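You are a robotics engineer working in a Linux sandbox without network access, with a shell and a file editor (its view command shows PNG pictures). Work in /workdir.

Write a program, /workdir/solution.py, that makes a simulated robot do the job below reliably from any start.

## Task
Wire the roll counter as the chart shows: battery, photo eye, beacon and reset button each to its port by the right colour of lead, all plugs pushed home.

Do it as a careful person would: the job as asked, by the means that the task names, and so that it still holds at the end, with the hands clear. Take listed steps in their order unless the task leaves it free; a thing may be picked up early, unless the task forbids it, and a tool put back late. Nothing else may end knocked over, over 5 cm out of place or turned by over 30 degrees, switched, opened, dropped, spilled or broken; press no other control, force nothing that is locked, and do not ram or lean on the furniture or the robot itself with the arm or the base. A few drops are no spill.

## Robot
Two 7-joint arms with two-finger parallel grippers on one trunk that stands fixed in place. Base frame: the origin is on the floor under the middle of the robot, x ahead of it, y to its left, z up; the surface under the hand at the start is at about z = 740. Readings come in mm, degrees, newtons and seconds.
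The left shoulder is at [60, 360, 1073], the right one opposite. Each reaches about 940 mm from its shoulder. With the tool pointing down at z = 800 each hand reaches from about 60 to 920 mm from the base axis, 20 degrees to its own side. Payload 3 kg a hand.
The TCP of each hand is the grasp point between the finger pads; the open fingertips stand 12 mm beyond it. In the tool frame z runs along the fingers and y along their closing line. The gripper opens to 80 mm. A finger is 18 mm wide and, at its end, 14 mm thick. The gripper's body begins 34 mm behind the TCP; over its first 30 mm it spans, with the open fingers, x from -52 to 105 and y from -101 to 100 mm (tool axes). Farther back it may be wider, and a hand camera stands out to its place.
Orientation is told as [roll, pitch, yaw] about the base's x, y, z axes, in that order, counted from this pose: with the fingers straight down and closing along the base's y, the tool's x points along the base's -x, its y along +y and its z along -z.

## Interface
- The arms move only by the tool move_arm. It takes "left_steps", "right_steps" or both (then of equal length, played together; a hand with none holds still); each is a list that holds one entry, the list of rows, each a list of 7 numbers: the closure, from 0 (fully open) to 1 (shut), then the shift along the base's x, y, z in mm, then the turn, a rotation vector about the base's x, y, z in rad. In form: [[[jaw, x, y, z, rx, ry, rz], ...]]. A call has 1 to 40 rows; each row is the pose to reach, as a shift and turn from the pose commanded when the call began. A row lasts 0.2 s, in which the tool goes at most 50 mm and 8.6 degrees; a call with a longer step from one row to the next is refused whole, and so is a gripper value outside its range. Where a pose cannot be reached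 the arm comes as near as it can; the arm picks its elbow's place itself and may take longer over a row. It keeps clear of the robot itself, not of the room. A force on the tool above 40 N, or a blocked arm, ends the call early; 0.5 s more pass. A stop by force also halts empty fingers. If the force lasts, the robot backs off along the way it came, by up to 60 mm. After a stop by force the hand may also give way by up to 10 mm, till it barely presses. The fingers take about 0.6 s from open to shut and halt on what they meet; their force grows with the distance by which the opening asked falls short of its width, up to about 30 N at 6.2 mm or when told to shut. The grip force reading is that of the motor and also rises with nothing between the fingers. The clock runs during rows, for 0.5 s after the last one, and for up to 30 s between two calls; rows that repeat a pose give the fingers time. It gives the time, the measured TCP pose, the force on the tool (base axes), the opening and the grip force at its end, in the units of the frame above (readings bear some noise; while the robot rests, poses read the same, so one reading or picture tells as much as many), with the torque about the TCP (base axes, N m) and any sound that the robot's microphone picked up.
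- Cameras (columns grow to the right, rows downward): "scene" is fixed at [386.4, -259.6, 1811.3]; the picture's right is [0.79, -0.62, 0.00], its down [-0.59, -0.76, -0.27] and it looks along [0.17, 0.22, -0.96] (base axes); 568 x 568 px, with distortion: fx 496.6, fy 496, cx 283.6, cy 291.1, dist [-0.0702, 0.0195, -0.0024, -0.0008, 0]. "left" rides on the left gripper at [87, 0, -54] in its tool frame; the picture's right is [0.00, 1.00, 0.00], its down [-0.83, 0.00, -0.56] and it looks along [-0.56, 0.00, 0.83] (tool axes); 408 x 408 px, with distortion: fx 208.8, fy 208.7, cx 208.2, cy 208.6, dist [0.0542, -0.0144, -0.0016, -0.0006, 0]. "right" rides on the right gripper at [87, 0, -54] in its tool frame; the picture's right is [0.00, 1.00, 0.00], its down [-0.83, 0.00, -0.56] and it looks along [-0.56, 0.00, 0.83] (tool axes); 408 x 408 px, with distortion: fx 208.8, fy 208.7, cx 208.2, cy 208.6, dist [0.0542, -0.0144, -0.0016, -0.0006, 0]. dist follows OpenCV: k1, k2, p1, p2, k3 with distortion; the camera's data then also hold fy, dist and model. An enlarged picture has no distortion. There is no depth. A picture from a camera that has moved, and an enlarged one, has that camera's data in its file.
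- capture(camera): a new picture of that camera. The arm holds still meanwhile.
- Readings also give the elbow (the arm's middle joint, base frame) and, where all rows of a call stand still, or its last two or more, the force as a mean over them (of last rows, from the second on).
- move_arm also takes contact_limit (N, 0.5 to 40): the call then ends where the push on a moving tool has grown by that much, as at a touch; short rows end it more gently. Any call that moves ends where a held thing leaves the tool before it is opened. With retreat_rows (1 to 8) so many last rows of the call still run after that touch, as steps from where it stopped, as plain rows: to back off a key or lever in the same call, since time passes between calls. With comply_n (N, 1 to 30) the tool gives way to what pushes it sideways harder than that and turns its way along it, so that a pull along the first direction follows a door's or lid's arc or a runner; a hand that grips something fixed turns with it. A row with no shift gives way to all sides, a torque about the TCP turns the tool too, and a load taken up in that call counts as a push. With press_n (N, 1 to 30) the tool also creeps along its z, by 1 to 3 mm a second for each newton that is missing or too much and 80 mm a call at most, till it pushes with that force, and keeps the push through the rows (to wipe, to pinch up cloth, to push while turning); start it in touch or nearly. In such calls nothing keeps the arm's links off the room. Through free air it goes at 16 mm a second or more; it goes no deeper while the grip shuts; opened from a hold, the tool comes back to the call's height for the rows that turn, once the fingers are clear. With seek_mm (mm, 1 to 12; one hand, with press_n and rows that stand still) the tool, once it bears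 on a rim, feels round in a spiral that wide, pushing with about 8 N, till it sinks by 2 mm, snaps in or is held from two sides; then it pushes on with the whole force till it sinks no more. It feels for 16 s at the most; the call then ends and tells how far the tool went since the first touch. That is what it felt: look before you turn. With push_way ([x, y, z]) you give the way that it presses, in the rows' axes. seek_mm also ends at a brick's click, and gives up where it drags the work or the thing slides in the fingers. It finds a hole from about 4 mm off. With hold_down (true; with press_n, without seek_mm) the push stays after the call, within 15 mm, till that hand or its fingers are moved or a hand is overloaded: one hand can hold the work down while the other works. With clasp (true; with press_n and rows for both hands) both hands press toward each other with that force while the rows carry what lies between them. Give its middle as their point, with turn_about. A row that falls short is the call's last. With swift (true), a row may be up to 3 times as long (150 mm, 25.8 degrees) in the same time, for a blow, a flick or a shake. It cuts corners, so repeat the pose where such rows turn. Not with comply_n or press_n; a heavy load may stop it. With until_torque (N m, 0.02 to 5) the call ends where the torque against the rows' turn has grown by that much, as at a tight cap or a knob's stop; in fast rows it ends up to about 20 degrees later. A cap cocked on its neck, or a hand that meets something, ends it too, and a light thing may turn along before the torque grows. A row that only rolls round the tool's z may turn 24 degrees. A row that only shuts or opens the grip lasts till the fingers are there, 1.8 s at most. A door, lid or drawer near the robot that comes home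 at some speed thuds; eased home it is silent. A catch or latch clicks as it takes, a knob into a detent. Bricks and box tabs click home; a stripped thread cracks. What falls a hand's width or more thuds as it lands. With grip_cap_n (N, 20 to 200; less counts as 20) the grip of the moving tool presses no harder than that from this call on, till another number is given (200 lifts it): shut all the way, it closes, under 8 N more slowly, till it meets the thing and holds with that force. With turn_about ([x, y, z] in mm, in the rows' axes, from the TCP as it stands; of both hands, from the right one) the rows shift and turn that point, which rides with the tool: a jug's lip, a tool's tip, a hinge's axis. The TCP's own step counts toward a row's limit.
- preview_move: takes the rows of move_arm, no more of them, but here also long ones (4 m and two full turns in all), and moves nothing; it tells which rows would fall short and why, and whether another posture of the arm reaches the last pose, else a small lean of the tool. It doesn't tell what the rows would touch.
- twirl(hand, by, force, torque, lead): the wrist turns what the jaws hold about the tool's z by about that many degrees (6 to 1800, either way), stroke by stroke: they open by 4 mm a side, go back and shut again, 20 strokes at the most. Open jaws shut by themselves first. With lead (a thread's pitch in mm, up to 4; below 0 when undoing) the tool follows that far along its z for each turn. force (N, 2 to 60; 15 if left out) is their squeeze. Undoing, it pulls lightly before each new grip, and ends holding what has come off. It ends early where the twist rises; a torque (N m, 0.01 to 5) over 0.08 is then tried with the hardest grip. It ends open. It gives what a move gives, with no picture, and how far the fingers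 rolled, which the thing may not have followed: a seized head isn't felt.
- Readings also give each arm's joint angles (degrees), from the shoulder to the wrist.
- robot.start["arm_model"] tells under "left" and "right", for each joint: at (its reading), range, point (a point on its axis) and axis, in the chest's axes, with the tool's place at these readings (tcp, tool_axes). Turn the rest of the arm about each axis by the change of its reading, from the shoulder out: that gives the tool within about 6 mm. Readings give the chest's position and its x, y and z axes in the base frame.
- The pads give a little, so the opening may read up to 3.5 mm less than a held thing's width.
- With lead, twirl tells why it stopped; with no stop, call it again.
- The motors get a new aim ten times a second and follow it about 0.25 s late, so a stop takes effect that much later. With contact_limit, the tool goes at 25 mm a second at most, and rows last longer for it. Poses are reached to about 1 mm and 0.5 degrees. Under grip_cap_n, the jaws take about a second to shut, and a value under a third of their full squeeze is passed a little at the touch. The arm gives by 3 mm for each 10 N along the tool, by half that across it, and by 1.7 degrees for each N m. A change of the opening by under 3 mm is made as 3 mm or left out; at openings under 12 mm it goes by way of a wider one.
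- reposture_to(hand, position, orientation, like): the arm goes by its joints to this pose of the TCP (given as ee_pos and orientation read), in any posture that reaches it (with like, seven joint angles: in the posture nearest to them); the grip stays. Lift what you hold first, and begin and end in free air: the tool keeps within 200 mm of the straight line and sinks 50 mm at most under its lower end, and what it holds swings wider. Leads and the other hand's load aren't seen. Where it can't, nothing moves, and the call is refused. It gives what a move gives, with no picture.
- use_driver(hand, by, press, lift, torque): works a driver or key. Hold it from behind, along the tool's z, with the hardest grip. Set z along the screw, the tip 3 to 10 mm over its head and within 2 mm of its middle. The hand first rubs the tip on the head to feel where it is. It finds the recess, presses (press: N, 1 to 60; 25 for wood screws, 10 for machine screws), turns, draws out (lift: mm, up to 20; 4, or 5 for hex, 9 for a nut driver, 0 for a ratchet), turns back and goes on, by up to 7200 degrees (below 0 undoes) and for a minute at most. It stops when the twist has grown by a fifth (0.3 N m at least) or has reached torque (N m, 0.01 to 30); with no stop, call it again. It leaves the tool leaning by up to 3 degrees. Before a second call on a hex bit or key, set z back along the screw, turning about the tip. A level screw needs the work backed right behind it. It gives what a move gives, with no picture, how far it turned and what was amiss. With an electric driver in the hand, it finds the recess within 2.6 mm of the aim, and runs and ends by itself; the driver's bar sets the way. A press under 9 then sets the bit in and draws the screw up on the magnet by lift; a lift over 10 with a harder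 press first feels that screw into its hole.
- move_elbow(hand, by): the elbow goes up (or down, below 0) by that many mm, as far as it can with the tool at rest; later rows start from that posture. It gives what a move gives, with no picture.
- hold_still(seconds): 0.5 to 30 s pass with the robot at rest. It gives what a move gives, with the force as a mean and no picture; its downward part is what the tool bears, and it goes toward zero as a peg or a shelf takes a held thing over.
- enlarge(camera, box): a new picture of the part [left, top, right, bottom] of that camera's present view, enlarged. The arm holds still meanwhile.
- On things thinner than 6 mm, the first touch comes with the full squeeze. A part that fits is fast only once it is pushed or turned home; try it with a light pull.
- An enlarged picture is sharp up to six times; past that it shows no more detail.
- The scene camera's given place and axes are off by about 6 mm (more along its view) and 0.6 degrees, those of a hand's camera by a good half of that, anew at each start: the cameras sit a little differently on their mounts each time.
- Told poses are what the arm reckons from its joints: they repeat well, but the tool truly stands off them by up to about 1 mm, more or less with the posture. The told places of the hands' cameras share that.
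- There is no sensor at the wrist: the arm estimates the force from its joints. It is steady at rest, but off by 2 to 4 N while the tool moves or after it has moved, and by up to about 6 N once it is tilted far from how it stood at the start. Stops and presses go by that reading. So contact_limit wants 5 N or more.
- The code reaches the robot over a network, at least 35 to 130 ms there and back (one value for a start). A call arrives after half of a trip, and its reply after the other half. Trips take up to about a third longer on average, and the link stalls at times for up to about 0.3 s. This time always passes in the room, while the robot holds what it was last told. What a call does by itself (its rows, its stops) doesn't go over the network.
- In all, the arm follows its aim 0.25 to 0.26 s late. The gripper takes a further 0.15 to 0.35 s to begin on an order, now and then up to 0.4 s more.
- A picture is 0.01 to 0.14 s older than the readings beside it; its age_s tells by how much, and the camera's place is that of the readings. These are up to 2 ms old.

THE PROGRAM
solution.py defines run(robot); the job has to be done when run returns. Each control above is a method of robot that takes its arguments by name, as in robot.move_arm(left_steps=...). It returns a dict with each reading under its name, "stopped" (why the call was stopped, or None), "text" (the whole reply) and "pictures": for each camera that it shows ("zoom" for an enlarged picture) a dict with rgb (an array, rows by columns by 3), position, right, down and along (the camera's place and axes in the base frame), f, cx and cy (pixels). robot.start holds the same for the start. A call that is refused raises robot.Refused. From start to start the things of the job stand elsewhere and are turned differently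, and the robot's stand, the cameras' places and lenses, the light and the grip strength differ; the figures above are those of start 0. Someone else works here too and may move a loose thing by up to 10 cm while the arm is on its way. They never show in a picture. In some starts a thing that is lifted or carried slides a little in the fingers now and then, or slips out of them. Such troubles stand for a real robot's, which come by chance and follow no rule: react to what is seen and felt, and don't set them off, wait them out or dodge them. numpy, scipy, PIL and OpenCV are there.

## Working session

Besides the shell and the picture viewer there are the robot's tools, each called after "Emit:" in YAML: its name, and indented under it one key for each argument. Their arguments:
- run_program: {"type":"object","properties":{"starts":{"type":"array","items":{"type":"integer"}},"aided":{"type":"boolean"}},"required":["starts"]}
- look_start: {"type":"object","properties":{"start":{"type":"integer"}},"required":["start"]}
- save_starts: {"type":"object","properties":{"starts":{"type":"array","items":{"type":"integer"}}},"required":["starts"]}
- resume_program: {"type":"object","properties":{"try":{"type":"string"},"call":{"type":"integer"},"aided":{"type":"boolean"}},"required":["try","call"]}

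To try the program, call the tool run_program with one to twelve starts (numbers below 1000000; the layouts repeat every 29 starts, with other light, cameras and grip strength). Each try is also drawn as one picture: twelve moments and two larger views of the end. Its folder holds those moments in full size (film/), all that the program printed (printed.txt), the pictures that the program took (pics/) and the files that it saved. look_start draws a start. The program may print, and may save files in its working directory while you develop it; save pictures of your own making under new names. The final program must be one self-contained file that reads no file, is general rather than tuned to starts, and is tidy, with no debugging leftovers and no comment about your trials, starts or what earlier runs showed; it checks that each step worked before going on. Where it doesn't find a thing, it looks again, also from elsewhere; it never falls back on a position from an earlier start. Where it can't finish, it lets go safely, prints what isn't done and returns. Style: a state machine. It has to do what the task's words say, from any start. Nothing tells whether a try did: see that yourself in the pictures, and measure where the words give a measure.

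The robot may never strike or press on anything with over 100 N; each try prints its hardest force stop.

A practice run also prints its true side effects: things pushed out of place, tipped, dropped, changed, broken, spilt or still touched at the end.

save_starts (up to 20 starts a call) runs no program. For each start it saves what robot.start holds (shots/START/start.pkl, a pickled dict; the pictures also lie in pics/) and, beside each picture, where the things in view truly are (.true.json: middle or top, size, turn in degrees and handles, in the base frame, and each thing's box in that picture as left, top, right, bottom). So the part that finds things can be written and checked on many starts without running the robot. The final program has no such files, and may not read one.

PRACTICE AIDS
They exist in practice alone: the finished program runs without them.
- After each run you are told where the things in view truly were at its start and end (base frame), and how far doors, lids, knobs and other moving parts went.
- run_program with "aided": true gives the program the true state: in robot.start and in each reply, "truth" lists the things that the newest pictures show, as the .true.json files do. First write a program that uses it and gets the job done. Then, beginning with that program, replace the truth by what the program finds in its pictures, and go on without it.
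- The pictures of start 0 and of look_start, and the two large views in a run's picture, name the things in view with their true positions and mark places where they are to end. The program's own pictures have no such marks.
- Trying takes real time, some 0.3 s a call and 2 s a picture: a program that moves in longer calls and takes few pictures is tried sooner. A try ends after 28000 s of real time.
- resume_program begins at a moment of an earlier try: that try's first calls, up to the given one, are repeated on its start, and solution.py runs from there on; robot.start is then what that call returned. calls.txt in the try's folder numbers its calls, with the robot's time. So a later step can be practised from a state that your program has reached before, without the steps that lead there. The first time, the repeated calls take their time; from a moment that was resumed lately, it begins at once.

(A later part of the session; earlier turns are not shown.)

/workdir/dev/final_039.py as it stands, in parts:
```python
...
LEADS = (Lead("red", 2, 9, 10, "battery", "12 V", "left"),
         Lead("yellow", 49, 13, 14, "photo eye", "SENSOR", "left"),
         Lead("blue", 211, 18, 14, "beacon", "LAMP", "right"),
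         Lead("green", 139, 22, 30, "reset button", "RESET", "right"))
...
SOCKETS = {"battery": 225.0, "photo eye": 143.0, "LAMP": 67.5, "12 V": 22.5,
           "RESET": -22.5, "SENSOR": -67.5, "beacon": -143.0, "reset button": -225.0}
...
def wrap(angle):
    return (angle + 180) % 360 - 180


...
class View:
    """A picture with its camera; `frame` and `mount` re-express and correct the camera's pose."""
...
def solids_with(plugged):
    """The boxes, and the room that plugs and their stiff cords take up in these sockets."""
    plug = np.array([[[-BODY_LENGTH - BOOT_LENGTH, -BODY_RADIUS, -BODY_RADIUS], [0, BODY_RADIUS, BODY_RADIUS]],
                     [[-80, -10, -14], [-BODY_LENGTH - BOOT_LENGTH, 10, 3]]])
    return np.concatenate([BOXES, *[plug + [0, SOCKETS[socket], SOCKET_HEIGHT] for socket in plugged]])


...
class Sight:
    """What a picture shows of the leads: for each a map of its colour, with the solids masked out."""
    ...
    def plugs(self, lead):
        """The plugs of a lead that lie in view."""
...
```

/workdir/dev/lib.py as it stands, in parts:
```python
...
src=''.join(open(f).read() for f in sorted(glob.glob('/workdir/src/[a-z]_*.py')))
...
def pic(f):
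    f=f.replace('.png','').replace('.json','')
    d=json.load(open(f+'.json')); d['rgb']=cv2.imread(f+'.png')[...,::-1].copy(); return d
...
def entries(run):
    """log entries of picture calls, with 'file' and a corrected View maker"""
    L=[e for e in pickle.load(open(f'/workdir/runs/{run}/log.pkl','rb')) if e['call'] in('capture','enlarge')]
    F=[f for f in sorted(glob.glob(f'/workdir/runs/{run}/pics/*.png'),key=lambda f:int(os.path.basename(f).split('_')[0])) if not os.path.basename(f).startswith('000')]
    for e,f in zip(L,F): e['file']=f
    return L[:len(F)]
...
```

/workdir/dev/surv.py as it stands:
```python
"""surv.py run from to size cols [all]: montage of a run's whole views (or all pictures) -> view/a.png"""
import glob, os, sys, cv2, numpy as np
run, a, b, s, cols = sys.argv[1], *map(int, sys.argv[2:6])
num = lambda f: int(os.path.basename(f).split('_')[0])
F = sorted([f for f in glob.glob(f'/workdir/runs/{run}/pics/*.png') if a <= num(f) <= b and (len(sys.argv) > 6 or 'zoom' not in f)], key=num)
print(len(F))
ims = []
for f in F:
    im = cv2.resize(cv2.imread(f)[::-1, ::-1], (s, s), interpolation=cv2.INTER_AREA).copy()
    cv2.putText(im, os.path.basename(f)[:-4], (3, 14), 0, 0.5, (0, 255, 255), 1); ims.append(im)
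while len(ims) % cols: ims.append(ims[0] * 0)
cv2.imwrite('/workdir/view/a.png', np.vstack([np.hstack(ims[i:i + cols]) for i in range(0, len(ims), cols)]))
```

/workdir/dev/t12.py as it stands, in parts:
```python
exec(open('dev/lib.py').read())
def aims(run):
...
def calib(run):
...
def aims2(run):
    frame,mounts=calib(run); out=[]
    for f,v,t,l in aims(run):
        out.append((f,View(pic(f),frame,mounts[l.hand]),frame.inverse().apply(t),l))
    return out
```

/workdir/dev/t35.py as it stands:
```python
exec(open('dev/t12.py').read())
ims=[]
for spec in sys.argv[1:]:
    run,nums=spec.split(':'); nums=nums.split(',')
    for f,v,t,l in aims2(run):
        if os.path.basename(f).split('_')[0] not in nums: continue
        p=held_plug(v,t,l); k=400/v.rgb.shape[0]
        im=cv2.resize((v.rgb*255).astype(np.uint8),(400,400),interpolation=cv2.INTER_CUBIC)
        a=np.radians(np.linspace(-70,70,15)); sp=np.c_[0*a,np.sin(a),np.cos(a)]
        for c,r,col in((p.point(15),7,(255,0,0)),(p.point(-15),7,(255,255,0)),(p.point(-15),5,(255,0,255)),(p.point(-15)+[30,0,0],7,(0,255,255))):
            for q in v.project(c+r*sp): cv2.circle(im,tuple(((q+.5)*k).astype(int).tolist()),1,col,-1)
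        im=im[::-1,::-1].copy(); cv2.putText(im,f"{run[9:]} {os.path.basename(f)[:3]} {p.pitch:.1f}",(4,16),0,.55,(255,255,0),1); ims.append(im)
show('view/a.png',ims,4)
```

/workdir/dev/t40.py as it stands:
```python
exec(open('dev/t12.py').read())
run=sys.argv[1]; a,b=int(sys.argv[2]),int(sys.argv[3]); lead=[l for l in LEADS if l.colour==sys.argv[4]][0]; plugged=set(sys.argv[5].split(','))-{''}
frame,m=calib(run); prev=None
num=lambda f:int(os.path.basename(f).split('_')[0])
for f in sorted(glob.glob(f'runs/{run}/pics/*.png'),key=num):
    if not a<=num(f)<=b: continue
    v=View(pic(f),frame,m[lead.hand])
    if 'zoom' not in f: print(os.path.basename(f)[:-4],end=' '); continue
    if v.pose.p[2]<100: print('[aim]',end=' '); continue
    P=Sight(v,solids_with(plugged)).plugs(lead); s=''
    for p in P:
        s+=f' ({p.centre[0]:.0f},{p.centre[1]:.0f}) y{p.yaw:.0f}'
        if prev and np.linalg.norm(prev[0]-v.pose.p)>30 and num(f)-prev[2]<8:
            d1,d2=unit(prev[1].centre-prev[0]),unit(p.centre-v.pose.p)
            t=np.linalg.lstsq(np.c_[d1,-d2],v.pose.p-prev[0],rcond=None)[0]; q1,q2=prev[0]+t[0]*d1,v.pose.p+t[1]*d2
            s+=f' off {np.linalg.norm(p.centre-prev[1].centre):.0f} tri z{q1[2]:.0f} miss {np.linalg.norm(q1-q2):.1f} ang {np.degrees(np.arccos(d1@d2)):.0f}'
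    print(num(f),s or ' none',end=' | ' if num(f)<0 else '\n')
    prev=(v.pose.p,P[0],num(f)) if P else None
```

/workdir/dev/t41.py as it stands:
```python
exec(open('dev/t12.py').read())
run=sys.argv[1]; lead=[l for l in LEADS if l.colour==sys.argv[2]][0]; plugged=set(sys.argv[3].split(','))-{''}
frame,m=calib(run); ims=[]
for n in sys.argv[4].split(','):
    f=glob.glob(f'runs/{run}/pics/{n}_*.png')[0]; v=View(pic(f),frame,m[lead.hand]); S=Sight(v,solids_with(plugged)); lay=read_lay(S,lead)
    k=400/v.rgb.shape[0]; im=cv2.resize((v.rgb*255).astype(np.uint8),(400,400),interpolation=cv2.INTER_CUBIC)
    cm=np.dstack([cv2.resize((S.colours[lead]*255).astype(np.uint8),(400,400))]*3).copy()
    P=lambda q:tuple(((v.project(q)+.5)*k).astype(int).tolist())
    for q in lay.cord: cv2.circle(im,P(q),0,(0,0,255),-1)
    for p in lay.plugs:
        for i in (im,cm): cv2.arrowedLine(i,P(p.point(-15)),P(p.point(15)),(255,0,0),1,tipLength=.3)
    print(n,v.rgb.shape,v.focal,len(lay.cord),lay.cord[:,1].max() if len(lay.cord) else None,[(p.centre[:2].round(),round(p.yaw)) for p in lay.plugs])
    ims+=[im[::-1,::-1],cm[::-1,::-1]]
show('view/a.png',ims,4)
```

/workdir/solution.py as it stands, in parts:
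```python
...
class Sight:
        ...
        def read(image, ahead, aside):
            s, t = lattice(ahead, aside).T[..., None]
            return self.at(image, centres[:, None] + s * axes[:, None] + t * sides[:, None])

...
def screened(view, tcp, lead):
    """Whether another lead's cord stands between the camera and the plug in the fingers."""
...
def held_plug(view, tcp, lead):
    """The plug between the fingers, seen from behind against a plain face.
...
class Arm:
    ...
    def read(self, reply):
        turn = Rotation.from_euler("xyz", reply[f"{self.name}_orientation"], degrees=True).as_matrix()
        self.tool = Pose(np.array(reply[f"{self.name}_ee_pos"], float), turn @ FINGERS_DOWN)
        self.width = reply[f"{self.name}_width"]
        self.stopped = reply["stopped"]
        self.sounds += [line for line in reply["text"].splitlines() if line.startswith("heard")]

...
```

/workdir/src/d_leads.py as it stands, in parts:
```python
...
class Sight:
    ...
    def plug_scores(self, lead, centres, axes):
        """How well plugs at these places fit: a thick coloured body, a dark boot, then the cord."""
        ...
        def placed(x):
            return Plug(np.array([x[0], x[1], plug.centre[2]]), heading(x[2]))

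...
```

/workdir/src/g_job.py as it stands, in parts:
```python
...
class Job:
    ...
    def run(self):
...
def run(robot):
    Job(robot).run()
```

```bash
cd /workdir
cat > dev/t43.py <<'EOF'
exec(open('dev/t12.py').read())
from multiprocessing import Pool
OLD={'__name__':'old'}; import types; mod=types.ModuleType('old'); sys.modules['old']=mod; exec(open('dev/final_039.py').read(),mod.__dict__)
def one(run):
    out=[]
    try:
        for f,v,t,l in aims2(run):
            if screened(v,t,l): continue
            a,b=mod.held_plug(v,t,l),held_plug(v,t,l)
            out.append((run,os.path.basename(f)[:-9],round(a.pitch,1),round(b.pitch,1),round(float(a.centre[2]-t[2]),1),round(float(b.centre[2]-t[2]),1)))
    except Exception as e: pass
    return out
runs=[os.path.basename(d) for d in sorted(glob.glob('runs/0*')) if os.path.basename(d)[:3] in '015 016 018 020 021 022 023 027 028 029 030 035 039 040'.split()]
cv2.setNumThreads(1)
with Pool(2) as p: R=[x for o in p.map(one,runs) for x in o]
print(len(R))
for r in R:
    if (abs(r[2]-r[3])>1.2 or abs(r[4]-r[5])>.7) and '714501' not in r[0]: print(r)
EOF
python3 dev/t43.py; python3 dev/t40.py 040_start242711 141 262 yellow 'battery,12 V,photo eye' | head -4;  python3 dev/t41.py 040_start242711 yellow 'battery,12 V,photo eye' 141,231,302,312,313,282,283,215,216; python3 dev/surv.py 040_start764258 40 900 200 8
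```

```text
1335
('015_start619887', '232', 0.6, -2.9, -9.2, -9.9)
('029_start225936', '134', 8.0, 5.6, -10.5, -11.1)
('030_start346325', '257', 4.0, -5.3, -12.4, -14.4)
('039_start433935', '169', 6.3, 3.9, -9.1, -9.8)
141_left 142  none
145  (-93,417) y123
150_left 151  none
154  (-93,417) y124
141 (408, 408, 3) [208.8 208.7] 411 404.0 [(array([-95., 421.]), 134)]
231 (408, 408, 3) [208.8 208.7] 389 362.0 [(array([-32., 387.]), 98)]
302 (408, 408, 3) [208.8 208.7] 367 364.0 [(array([  3., 386.]), 123), (array([-60., 285.]), -20)]
312 (408, 408, 3) [208.8 208.7] 432 366.0 [(array([  2., 385.]), 123)]
313 (408, 408, 3) [398.1 398.1] 320 366.0 [(array([  3., 385.]), 123)]
282 (408, 408, 3) [208.8 208.7] 370 398.0 [(array([-172.,  412.]), 144)]
283 (408, 408, 3) [300.8 300.8] 325 398.0 [(array([-172.,  412.]), 145)]
215 (408, 408, 3) [208.8 208.7] 401 330.0 [(array([  2., 354.]), 77)]
216 (408, 408, 3) [356.9 356.9] 328 328.0 [(array([  2., 354.]), 77)]
28
```

View /workdir/view/a.png

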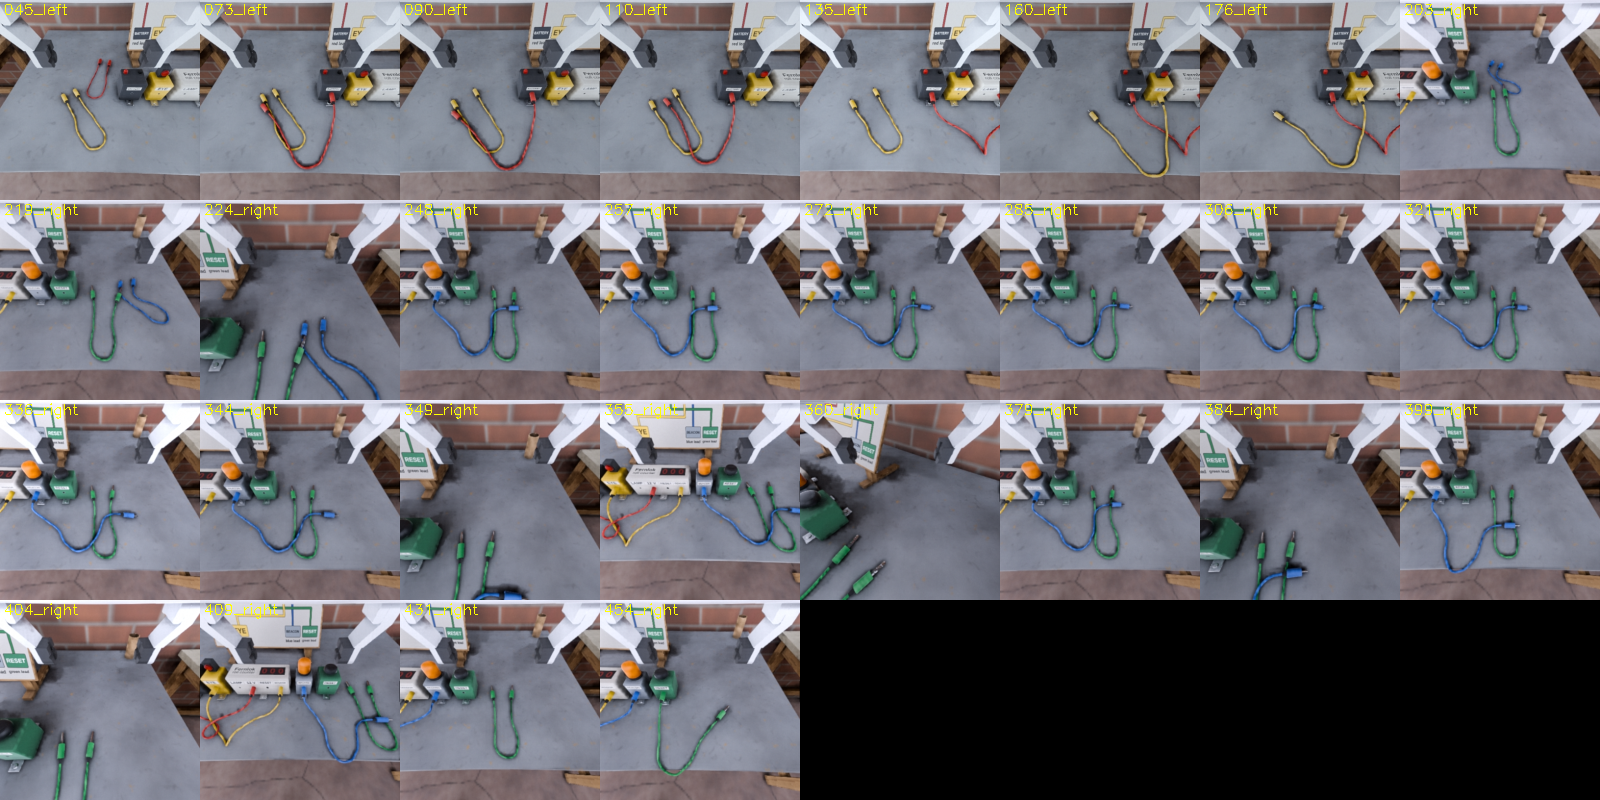

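```bash
cd /workdir; python3 dev/t40.py 040_start764258 248 415 blue 'battery,12 V,photo eye,SENSOR,beacon' | cut -c1-110; python3 dev/t41.py 040_start764258 blue 'battery,12 V,photo eye,SENSOR,beacon' 249,273,337,345,380,400
```

```text
248_right 249  none
253  none
257_right 258  (-38,-382) y-88
272_right 273  none
285_right 286  none
[aim] 306_right 307  (-33,-397) y-98
321_right 322  (-37,-413) y-95
336_right 337  none
340  none
344_right 345  none
349_right 350  none
355_right 356  none
360_right [aim] 379_right 380  none
384_right 385  (-27,-396) y-84
399_right 400  none
404_right 409_right 410  (-97,-372) y-94
413  (-100,-371) y-92 off 3 tri z13 miss 0.3 ang 20
249 (408, 408, 3) [351.7 351.7] 424 -144.0 []
273 (408, 408, 3) [322.2 322.2] 419 -144.0 []
337 (408, 408, 3) [310.9 310.9] 402 -142.0 []
345 (408, 408, 3) [310.9 310.9] 410 -142.0 []
380 (408, 408, 3) [343.5 343.5] 416 -144.0 []
400 (408, 408, 3) [362.1 362.1] 390 -144.0 []
```

View /workdir/view/a.png

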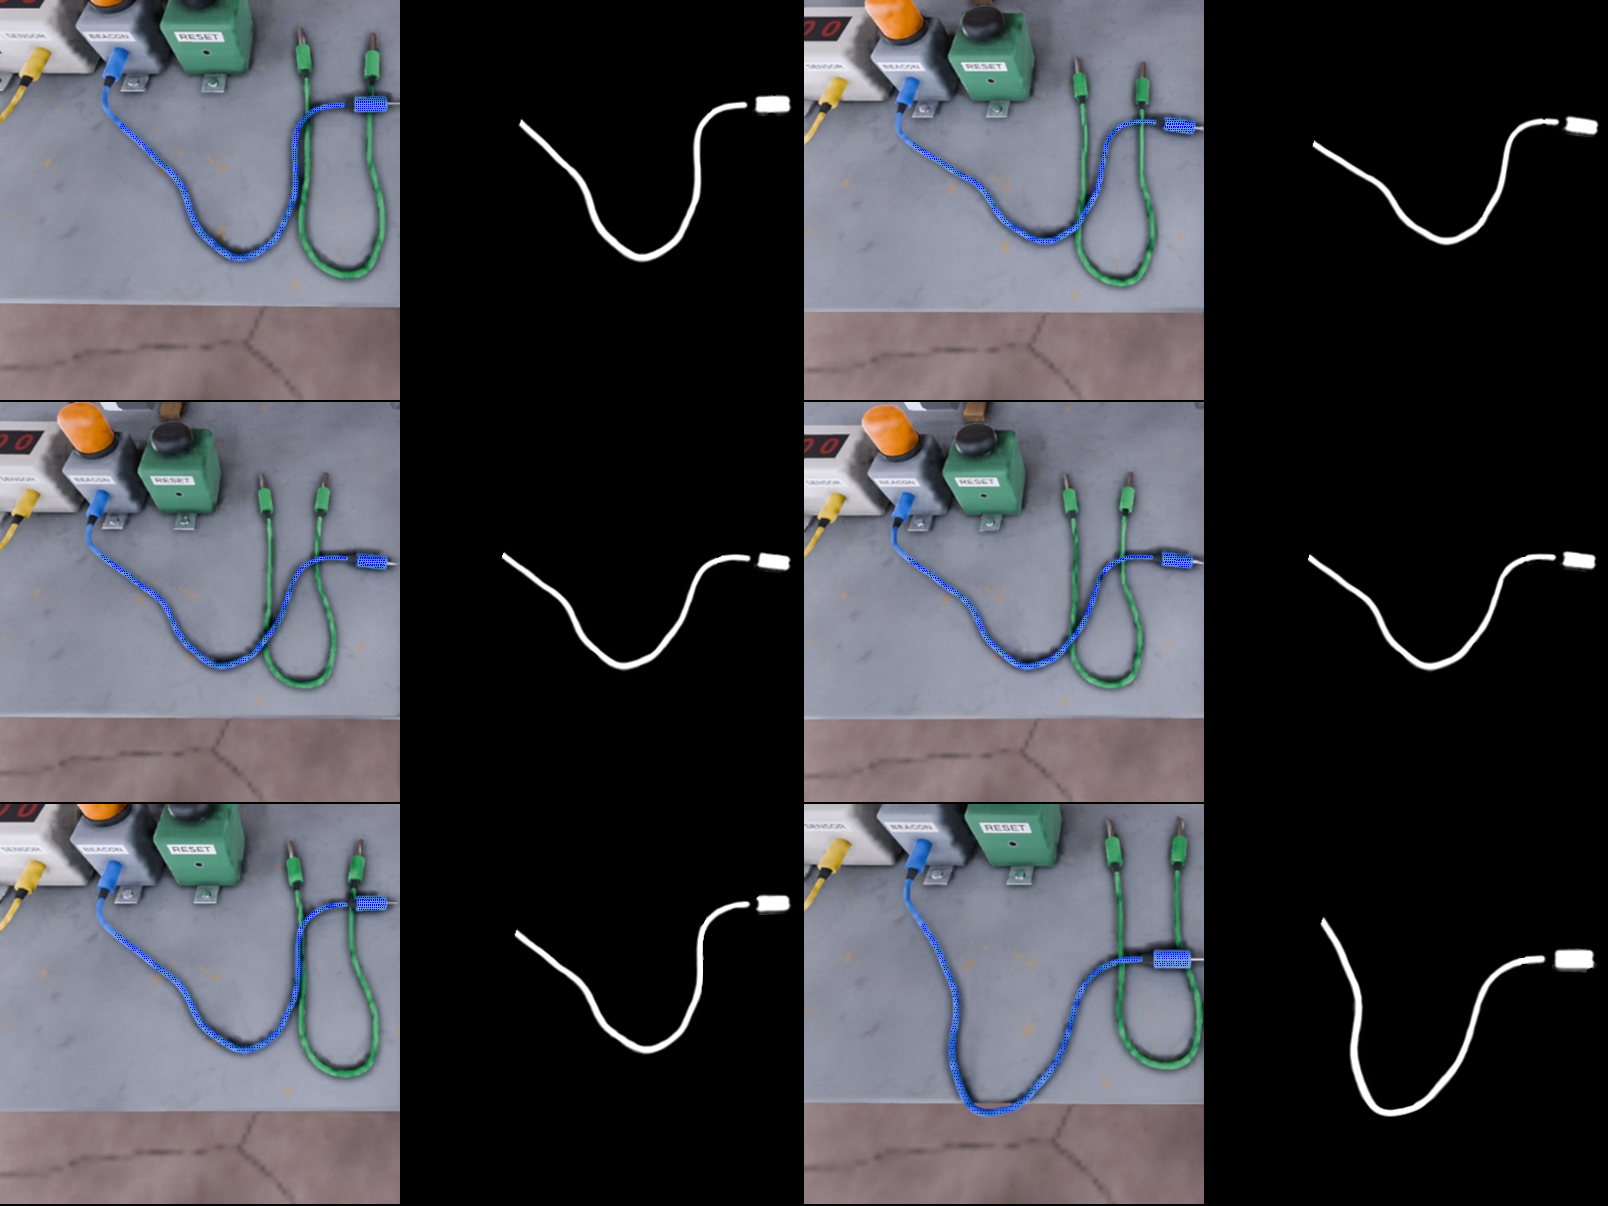

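```bash
cd /workdir
python3 dev/t35.py 015_start619887:232 029_start225936:134 030_start346325:257 039_start433935:169
cat > dev/t44.py <<'EOF'
exec(open('dev/t12.py').read())
from multiprocessing import Pool
import types; mod=types.ModuleType('old'); sys.modules['old']=mod; exec(open('dev/final_039.py').read(),mod.__dict__)
num=lambda f:int(os.path.basename(f).split('_')[0])
def one(run):
    frame,m=calib(run); out=[]
    for f in sorted(glob.glob(f'runs/{run}/pics/*t.png'),key=num):
        if num(f)<40: continue
        hand='left' if 'left' in f else 'right'
        S=Sight(View(pic(f),frame,m[hand]),solids_with(SOCKETS))
        for l in LEADS:
            if l.hand!=hand: continue
            a,b=mod.Sight.plugs(S,l),S.plugs(l)
            d=lambda P:[(int(p.centre[0]),int(p.centre[1]),int(p.yaw)) for p in P]
            out.append((run,num(f),l.colour,d(a),d(b)))
    return out
runs=[os.path.basename(d) for d in sorted(glob.glob('runs/0*')) if os.path.basename(d)[:3] in '030 035 039 040'.split()]
cv2.setNumThreads(1)
with Pool(2) as p: R=[x for o in p.map(one,runs) for x in o]
pickle.dump(R,open('dev/t44.pkl','wb'))
import collections
D=[r for r in R if r[3]!=r[4]]; print(len(R),len(D),collections.Counter(r[0] for r in D))
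back=lambda p,q:abs(wrap(p[2]-q[2]))>115 and 25<np.hypot(p[0]-q[0],p[1]-q[1])<55
print('dropped, not back to back:',[r for r in D if any(p not in r[4] and not any(back(p,q) for q in r[4]) for p in r[3])][:12])
print('added:',[r for r in D if any(p not in r[3] for p in r[4])][:12])
EOF
time python3 dev/t44.py
```

```text
1148 54 Counter({'040_start242711': 29, '040_start764258': 9, '030_start878271': 4, '039_start827214': 3, '035_start30509': 2, '039_start584809': 2, '030_start346325': 1, '035_start367458': 1, '035_start633995': 1, '035_start732130': 1, '039_start85885': 1})
dropped, not back to back: [('040_start764258', 355, 'blue', [(-55, -390, 91)], [])]
added: [('039_start85885', 63, 'yellow', [(15, 477, -8), (-26, 476, 177)], [(15, 477, -8), (12, 464, -10)]), ('040_start242711', 302, 'yellow', [(2, 385, 123), (18, 349, -87)], [(2, 385, 123), (-60, 284, -19)]), ('040_start242711', 327, 'yellow', [(-51, 409, 135), (-29, 378, -62)], [(-51, 409, 135), (-81, 288, 0)]), ('040_start242711', 336, 'yellow', [(-51, 409, 135), (-27, 378, -67)], [(-51, 409, 135), (-107, 293, -170)]), ('040_start242711', 344, 'yellow', [(-50, 409, 135), (-28, 378, -63)], [(-50, 409, 135), (-106, 293, -171)]), ('040_start242711', 372, 'yellow', [(-19, 401, 130), (0, 367, -69)], [(-19, 401, 130), (-66, 288, -10)]), ('040_start242711', 380, 'yellow', [(-20, 402, 130), (-1, 367, -72)], [(-20, 402, 130), (-54, 291, -126)]), ('040_start242711', 388, 'yellow', [(-20, 401, 130), (0, 369, -79)], [(-20, 401, 130), (-66, 288, -11)]), ('040_start242711', 401, 'yellow', [(-21, 403, 119), (-6, 368, -92)], [(-21, 403, 119), (-66, 291, -133)]), ('040_start242711', 414, 'yellow', [(-25, 403, 121), (-11, 367, -74)], [(-25, 403, 121), (-101, 293, 178)]), ('040_start242711', 434, 'yellow', [(-20, 394, 135), (1, 362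, -61)], [(-20, 394, 135), (-88, 293, 177)]), ('040_start242711', 454, 'yellow', [(-152, 384, 166), (-116, 369, -24)], [(-152, 384, 166), (-155, 262, -159)])]
real	6m3.040s
user	11m29.954s
sys	0m17.917s
```

View /workdir/view/a.png

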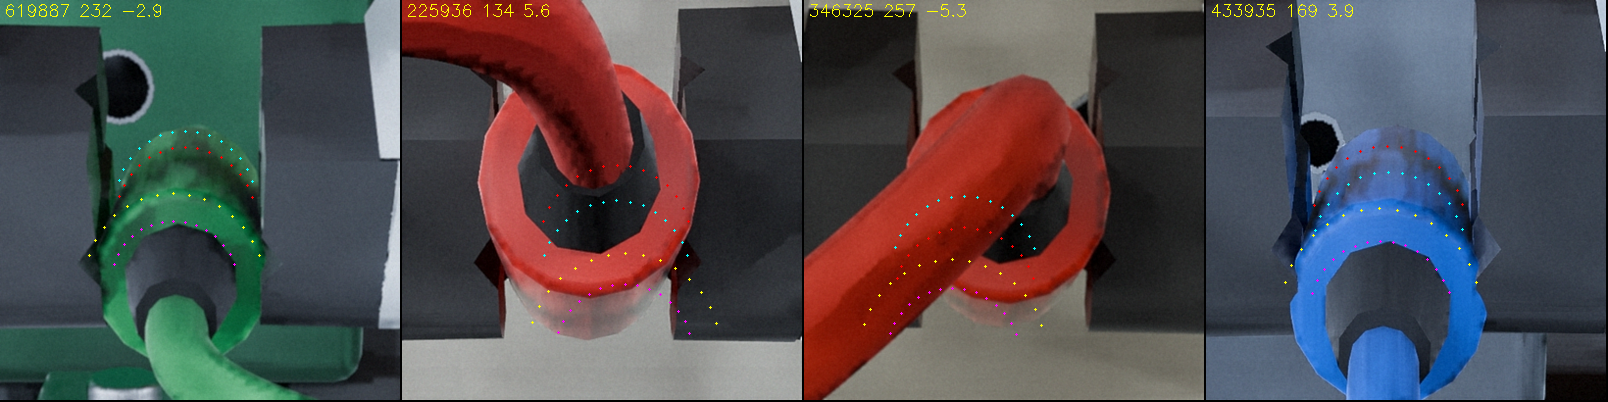

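```bash
cd /workdir
cat > dev/t45.py <<'EOF'
exec(open('dev/t12.py').read().replace("exec(open('dev/lib.py').read())","exec(open('dev/lib.py').read().replace(\"exec(compile(src,\",\"src=src.replace('        return placed(x)','        FIT[tuple(placed(x).centre)]=x[3]; return placed(x)');FIT={};exec(compile(src,\"))"))
from multiprocessing import Pool
num=lambda f:int(os.path.basename(f).split('_')[0])
def one(run):
    frame,m=calib(run); out=[]; hand=None; last=0
    for f in sorted(glob.glob(f'runs/{run}/pics/*.png'),key=num):
        if num(f)<40: continue
        if 'zoom' not in f: hand='left' if 'left' in f else 'right'; last=num(f)
        elif num(f)-last>6: continue
        S=Sight(View(pic(f),frame,m[hand]),solids_with(SOCKETS))
        for l in LEADS:
            if l.hand==hand:
                for k,p in enumerate(S.plugs(l)):
                    out.append((run[9:],num(f),'zoom' in f,l.colour,k,int(p.centre[0]),int(p.centre[1]),int(p.yaw),round(float(FIT[tuple(p.centre)]),1),round(float(S.plug_scores(l,p.centre[None],p.axis[None])[0]),2)))
    return out
runs=['040_start242711','040_start764258','030_start878271','039_start827214','035_start30509','039_start584809','030_start346325','035_start364401','035_start633995','039_start85885','040_start714501','039_start153572']
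cv2.setNumThreads(1)
with Pool(2) as p: R=[x for o in p.map(one,runs,1) for x in o]
pickle.dump(R,open('dev/t45.pkl','wb'))
X=np.array([r[8] for r in R]); print(len(R),np.histogram(X,[-9,-3,-2.5,-2,-1.5,-1,-.5,0,.5,1,2,9]))
for r in sorted(R,key=lambda r:r[8])[:44]: print(*r,end=' | ')
EOF
time python3 dev/t45.py
```

```text
1178 (array([  0,   0,   0,   0,   9,  27,  71, 822, 245,   4,   0]), array([-9. , -3. , -2.5, -2. , -1.5, -1. , -0.5,  0. ,  0.5,  1. ,  2. ,  9. ]))
242711 569 False yellow 1 -215 181 -139 -1.4 0.48 | 242711 380 False yellow 1 -54 291 -126 -1.3 0.27 | 827214 142 False red 0 -141 122 164 -1.3 0.32 | 827214 143 True red 0 -140 121 163 -1.3 0.32 | 827214 158 False red 0 -141 121 164 -1.3 0.32 | 242711 583 False red 0 -71 185 59 -1.2 0.43 | 827214 159 True red 0 -140 121 162 -1.2 0.3 | 827214 346 False green 1 164 -217 8 -1.1 0.43 | 633995 173 True red 0 -53 32 -21 -1.1 0.54 | 827214 197 True red 0 -141 122 163 -1.0 0.3 | 346325 283 True red 0 -104 116 -17 -1.0 0.5 | 633995 169 True red 0 -103 109 -92 -1.0 0.46 | 242711 434 False yellow 1 -88 293 177 -0.9 0.47 | 242711 475 False yellow 1 -84 304 -168 -0.9 0.41 | 242711 569 False yellow 0 -207 215 103 -0.9 0.32 | 242711 570 True yellow 0 -206 214 100 -0.9 0.28 | 827214 324 False green 1 165 -217 8 -0.9 0.46 | 242711 344 False yellow 1 -106 293 -171 -0.8 0.51 | 242711 388 False yellow 1 -66 288 -11 -0.8 0.37 | 242711 560 False red 0 -72 184 64 -0.8 0.47 | 242711 560 False yellow 0 -206 255 91 -0.8 0.26 | 346325 309 True red 0 -86 82 -23 -0.8 0.48 | 346325 309 True red 1 -101 90 145 -0.8 0.47 | 633995 109 True red 1 -129 203 53 -0.8 0.22 | 242711 336 False yellow 1 -107 293 -170 -0.7 0.5 | 242711 401 False yellow 1 -66 291 -133 -0.7 0.38 | 242711 454 False yellow 1 -155 262 -159 -0.7 0.41 | 242711 593 True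 yellow 0 -208 236 95 -0.7 0.42 | 827214 46 True yellow 0 83 357 127 -0.7 0.54 | 346325 282 False red 0 -121 121 154 -0.7 0.45 | 346325 343 True red 0 -87 93 -11 -0.7 0.18 | 633995 168 False red 0 -103 109 -91 -0.7 0.47 | 242711 302 False yellow 1 -60 284 -19 -0.6 0.4 | 242711 372 False yellow 1 -66 288 -10 -0.6 0.37 | 242711 592 False yellow 0 -206 239 110 -0.6 0.4 | 633995 108 False red 1 -130 202 53 -0.6 0.36 | 242711 327 False yellow 1 -81 288 0 -0.5 0.42 | 242711 545 False yellow 1 -87 293 -177 -0.5 0.43 | 827214 232 True red 0 -140 122 162 -0.5 0.31 | 346325 162 True red 0 -204 145 -165 -0.5 0.43 | 633995 124 False red 0 -90 406 35 -0.5 0.74 | 633995 125 True red 0 -90 406 33 -0.5 0.77 | 242711 414 False yellow 1 -101 293 178 -0.4 0.49 | 827214 241 False red 0 -114 134 31 -0.4 0.34 | 
real	4m40.854s
user	8m48.901s
sys	0m6.824s
```

```bash
cd /workdir; ls; cat build.sh; ls src dev | head -100; md5sum solution.py dev/final_039.py
```

```text
__pycache__
build.sh
dev
pics
runs
shots
solution.py
src
start0
view
#!/bin/bash
cd /workdir
if [ "$1" = dev ]; then cat src/[a-z]_*.py dev/tail.py > solution.py; else cat src/[a-z]_*.py > solution.py; fi
python3 -m py_compile solution.py && (python3 -m pyflakes solution.py 2>/dev/null; wc -l solution.py)
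dev:
aims.pkl
base.py
cal.pkl
cam.py
cand_026.py
ends.py
final_018.py
final_029.py
final_035.py
final_039.py
first.py
hand.py
inhand.py
lg.sh
lib.py
mkaims.py
mont.py
pv.py
pv2.py
rect.py
row0.py
rows.pkl
shifts.py
src_013
src_015
src_022
src_029
src_039
st.sh
surv.py
t1.py
t10.py
t11.py
t12.py
t13.py
t14.py
t15.py
t16.py
t17.py
t2.py
t20.py
t21.pkl
t21.py
t22.py
t23.py
t24.py
t25.py
t26.py
t27.pkl
t27.py
t28.py
t29.py
t3.py
t30.py
t31.py
t32.py
t33.py
t34.py
t35.py
t36.py
t37.pkl
t37.py
t38.pkl
t38.py
t39.py
t4.py
t40.py
t41.py
t42.py
t43.py
t44.pkl
t44.py
t45.pkl
t45.py
t5.py
t6.py
t7.py
t8.py
t9.py
tail.py
tail_drop.py
tail_look.py

src:
a_head.py
b_row.py
c_room.py
d_leads.py
e_arm.py
f_plan.py
g_job.py
03bdaae1f5f0d752561faf8dac2f8f5c  solution.py
03bdaae1f5f0d752561faf8dac2f8f5c  dev/final_039.py
```

```bash
cd /workdir; diff -ru dev/src_039 src | head -400
```

```text
diff -ru dev/src_039/d_leads.py src/d_leads.py
--- dev/src_039/d_leads.py	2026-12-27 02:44:00.373434181 +0000
+++ src/d_leads.py	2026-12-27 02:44:00.395546234 +0000
@@ -101,6 +101,9 @@
             i = scores.argmax()
             plug = self.fit_plug(lead, Plug(centres[i], axes[i]))
             scores[np.linalg.norm(centres - centres[i], axis=1) < 13] = 0
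+            if plug:    # when blurred, the cord behind its boot looks like a plug that faces the other way
+                behind = np.linalg.norm(centres - plug.point(-BODY_LENGTH - BOOT_LENGTH), axis=1) < 16
+                scores[behind & (axes @ plug.axis < -0.5)] = 0
             if (plug and self.view.inside(self.view.project(plug.point(np.array([-38, 38])))).all()
                     and all(np.linalg.norm(plug.centre - other.centre) > 12 for other in found)):
                 found.append(plug)
@@ -150,12 +153,16 @@
         axis = heading(0)
         home = np.array([-BODY_LENGTH, SOCKETS[socket], SOCKET_HEIGHT])
         side = unit(np.cross(axis, home - self.view.pose.p))
-        step, length = 0.25, 32
-        ahead, aside = np.arange(-lead.pin - 12, 14, step), np.arange(-11, 11, step)
-        colour = self.at(self.colour_map(lead), home + ahead[:, None, None] * axis + aside[:, None] * side)
-        body = ndimage.uniform_filter(colour, (length, int(12 / step)), mode="constant")
-        edge = body[length:] - body[:-length]
-        return -float(ahead[edge.max(1).argmax() + length // 2]) if edge.max() > 0.6 else None
+        colour = self.colour_map(lead)
+        rears = lattice(np.arange(-lead.pin - 4, 5, 0.25), np.arange(-3.5, 3.6, 0.5))
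+
+        def share(start, end):
+            """How much of a strip as wide as the body has its colour, for each place of the body's rear end."""
+            places = rears[:, None] + lattice(np.arange(start + 0.25, end, 0.5), np.arange(-5.5, 6))
+            return self.at(colour, home + places @ np.array([axis, side])).mean(1)
+
+        edge = (share(0, 8) - share(-8, 0)) * (share(0, BODY_LENGTH - 4) > 0.85)
+        return -float(rears[edge.argmax(), 0]) if edge.max() > 0.6 else None
 
     def behind(self, points, plug):
         """Which of the points are seen where a plug's body is."""
@@ -193,7 +200,7 @@
     """
     pure = cv2.cvtColor(np.float32([[[lead.hue, 1, 1]]]), cv2.COLOR_HSV2RGB).ravel()
     usual = usual_plug(tcp).point(-BODY_LENGTH / 2)
-    rears = usual + lattice([0], np.arange(-1.5, 1.6, 0.25), np.arange(-6, 8, 0.2))
+    rears = usual + lattice([0], np.arange(-4, 4.1, 0.25), np.arange(-6, 8, 0.2))
     inside, outside = (arc_colours(view, rears, BOOT_RADIUS + by, 70) for by in (-0.7, 0.1))
     scores = (outside @ unit(pure - pure.mean()) - np.ptp(inside, axis=2)).mean(1)
     rear = rears[scores.argmax()] if scores.max() > 0.04 else usual
diff -ru dev/src_039/g_job.py src/g_job.py
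--- dev/src_039/g_job.py	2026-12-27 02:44:00.373509371 +0000
+++ src/g_job.py	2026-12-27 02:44:00.396228295 +0000
@@ -91,7 +91,8 @@
         return read_lay(Sight(self.arm.look(at), self.solids), self.lead)
 
     def look_closer(self, lay, loose):
-        close = self.read_lay(np.concatenate([around(point, 75) for point in lay.cord]))
+        points = [*lay.cord, *(plug.centre for plug in lay.plugs)]
+        close = self.read_lay(np.concatenate([around(point, 75) for point in points]))
         return Lay(self.lead, close.plugs[:loose], close.cord, np.r_[close.others, lay.others])
 
     def best_grasp(self, plug, lay, margin=6):
@@ -327,7 +328,9 @@
         if snapped or arm.stance[0] > self.home[0] - 1:
             self.leave_seated()
             self.plugged.add(self.socket)
-            (self.firm if snapped else self.doubted).add(self.socket)
+            if not snapped:
+                return self.find_slipped_plug
+            self.firm.add(self.socket)
             return self.choose_socket
         self.pushes += 1
         arm.move([np.r_[self.porch()[0], arm.stance[1:]]], step=8)
@@ -342,6 +345,11 @@
             self.set_down(carrying_way(rest, self.arm.stance, self.lead, self.solids)[-2::-1] + [rest], 26)
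         return self.choose_socket
 
+    def find_slipped_plug(self):
+        """A plug that let the hand get home without a snap has slid or swung in the fingers."""
+        self.gap = self.seated_gap()
+        return self.feel_for_plug if self.gap is None else self.press_again
+
     def check_plug(self):
         self.doubted.discard(self.socket)
         self.gap = self.seated_gap()
@@ -365,8 +373,7 @@
 
     def press_again(self):
         self.tries[self.lead] += 1
-        self.press_seated(self.gap)
-        return self.check_plug
+        return self.check_plug if self.press_seated(self.gap) else self.feel_for_plug
 
     def give_up(self):
         if self.arm and self.arm.opening == 0:
```

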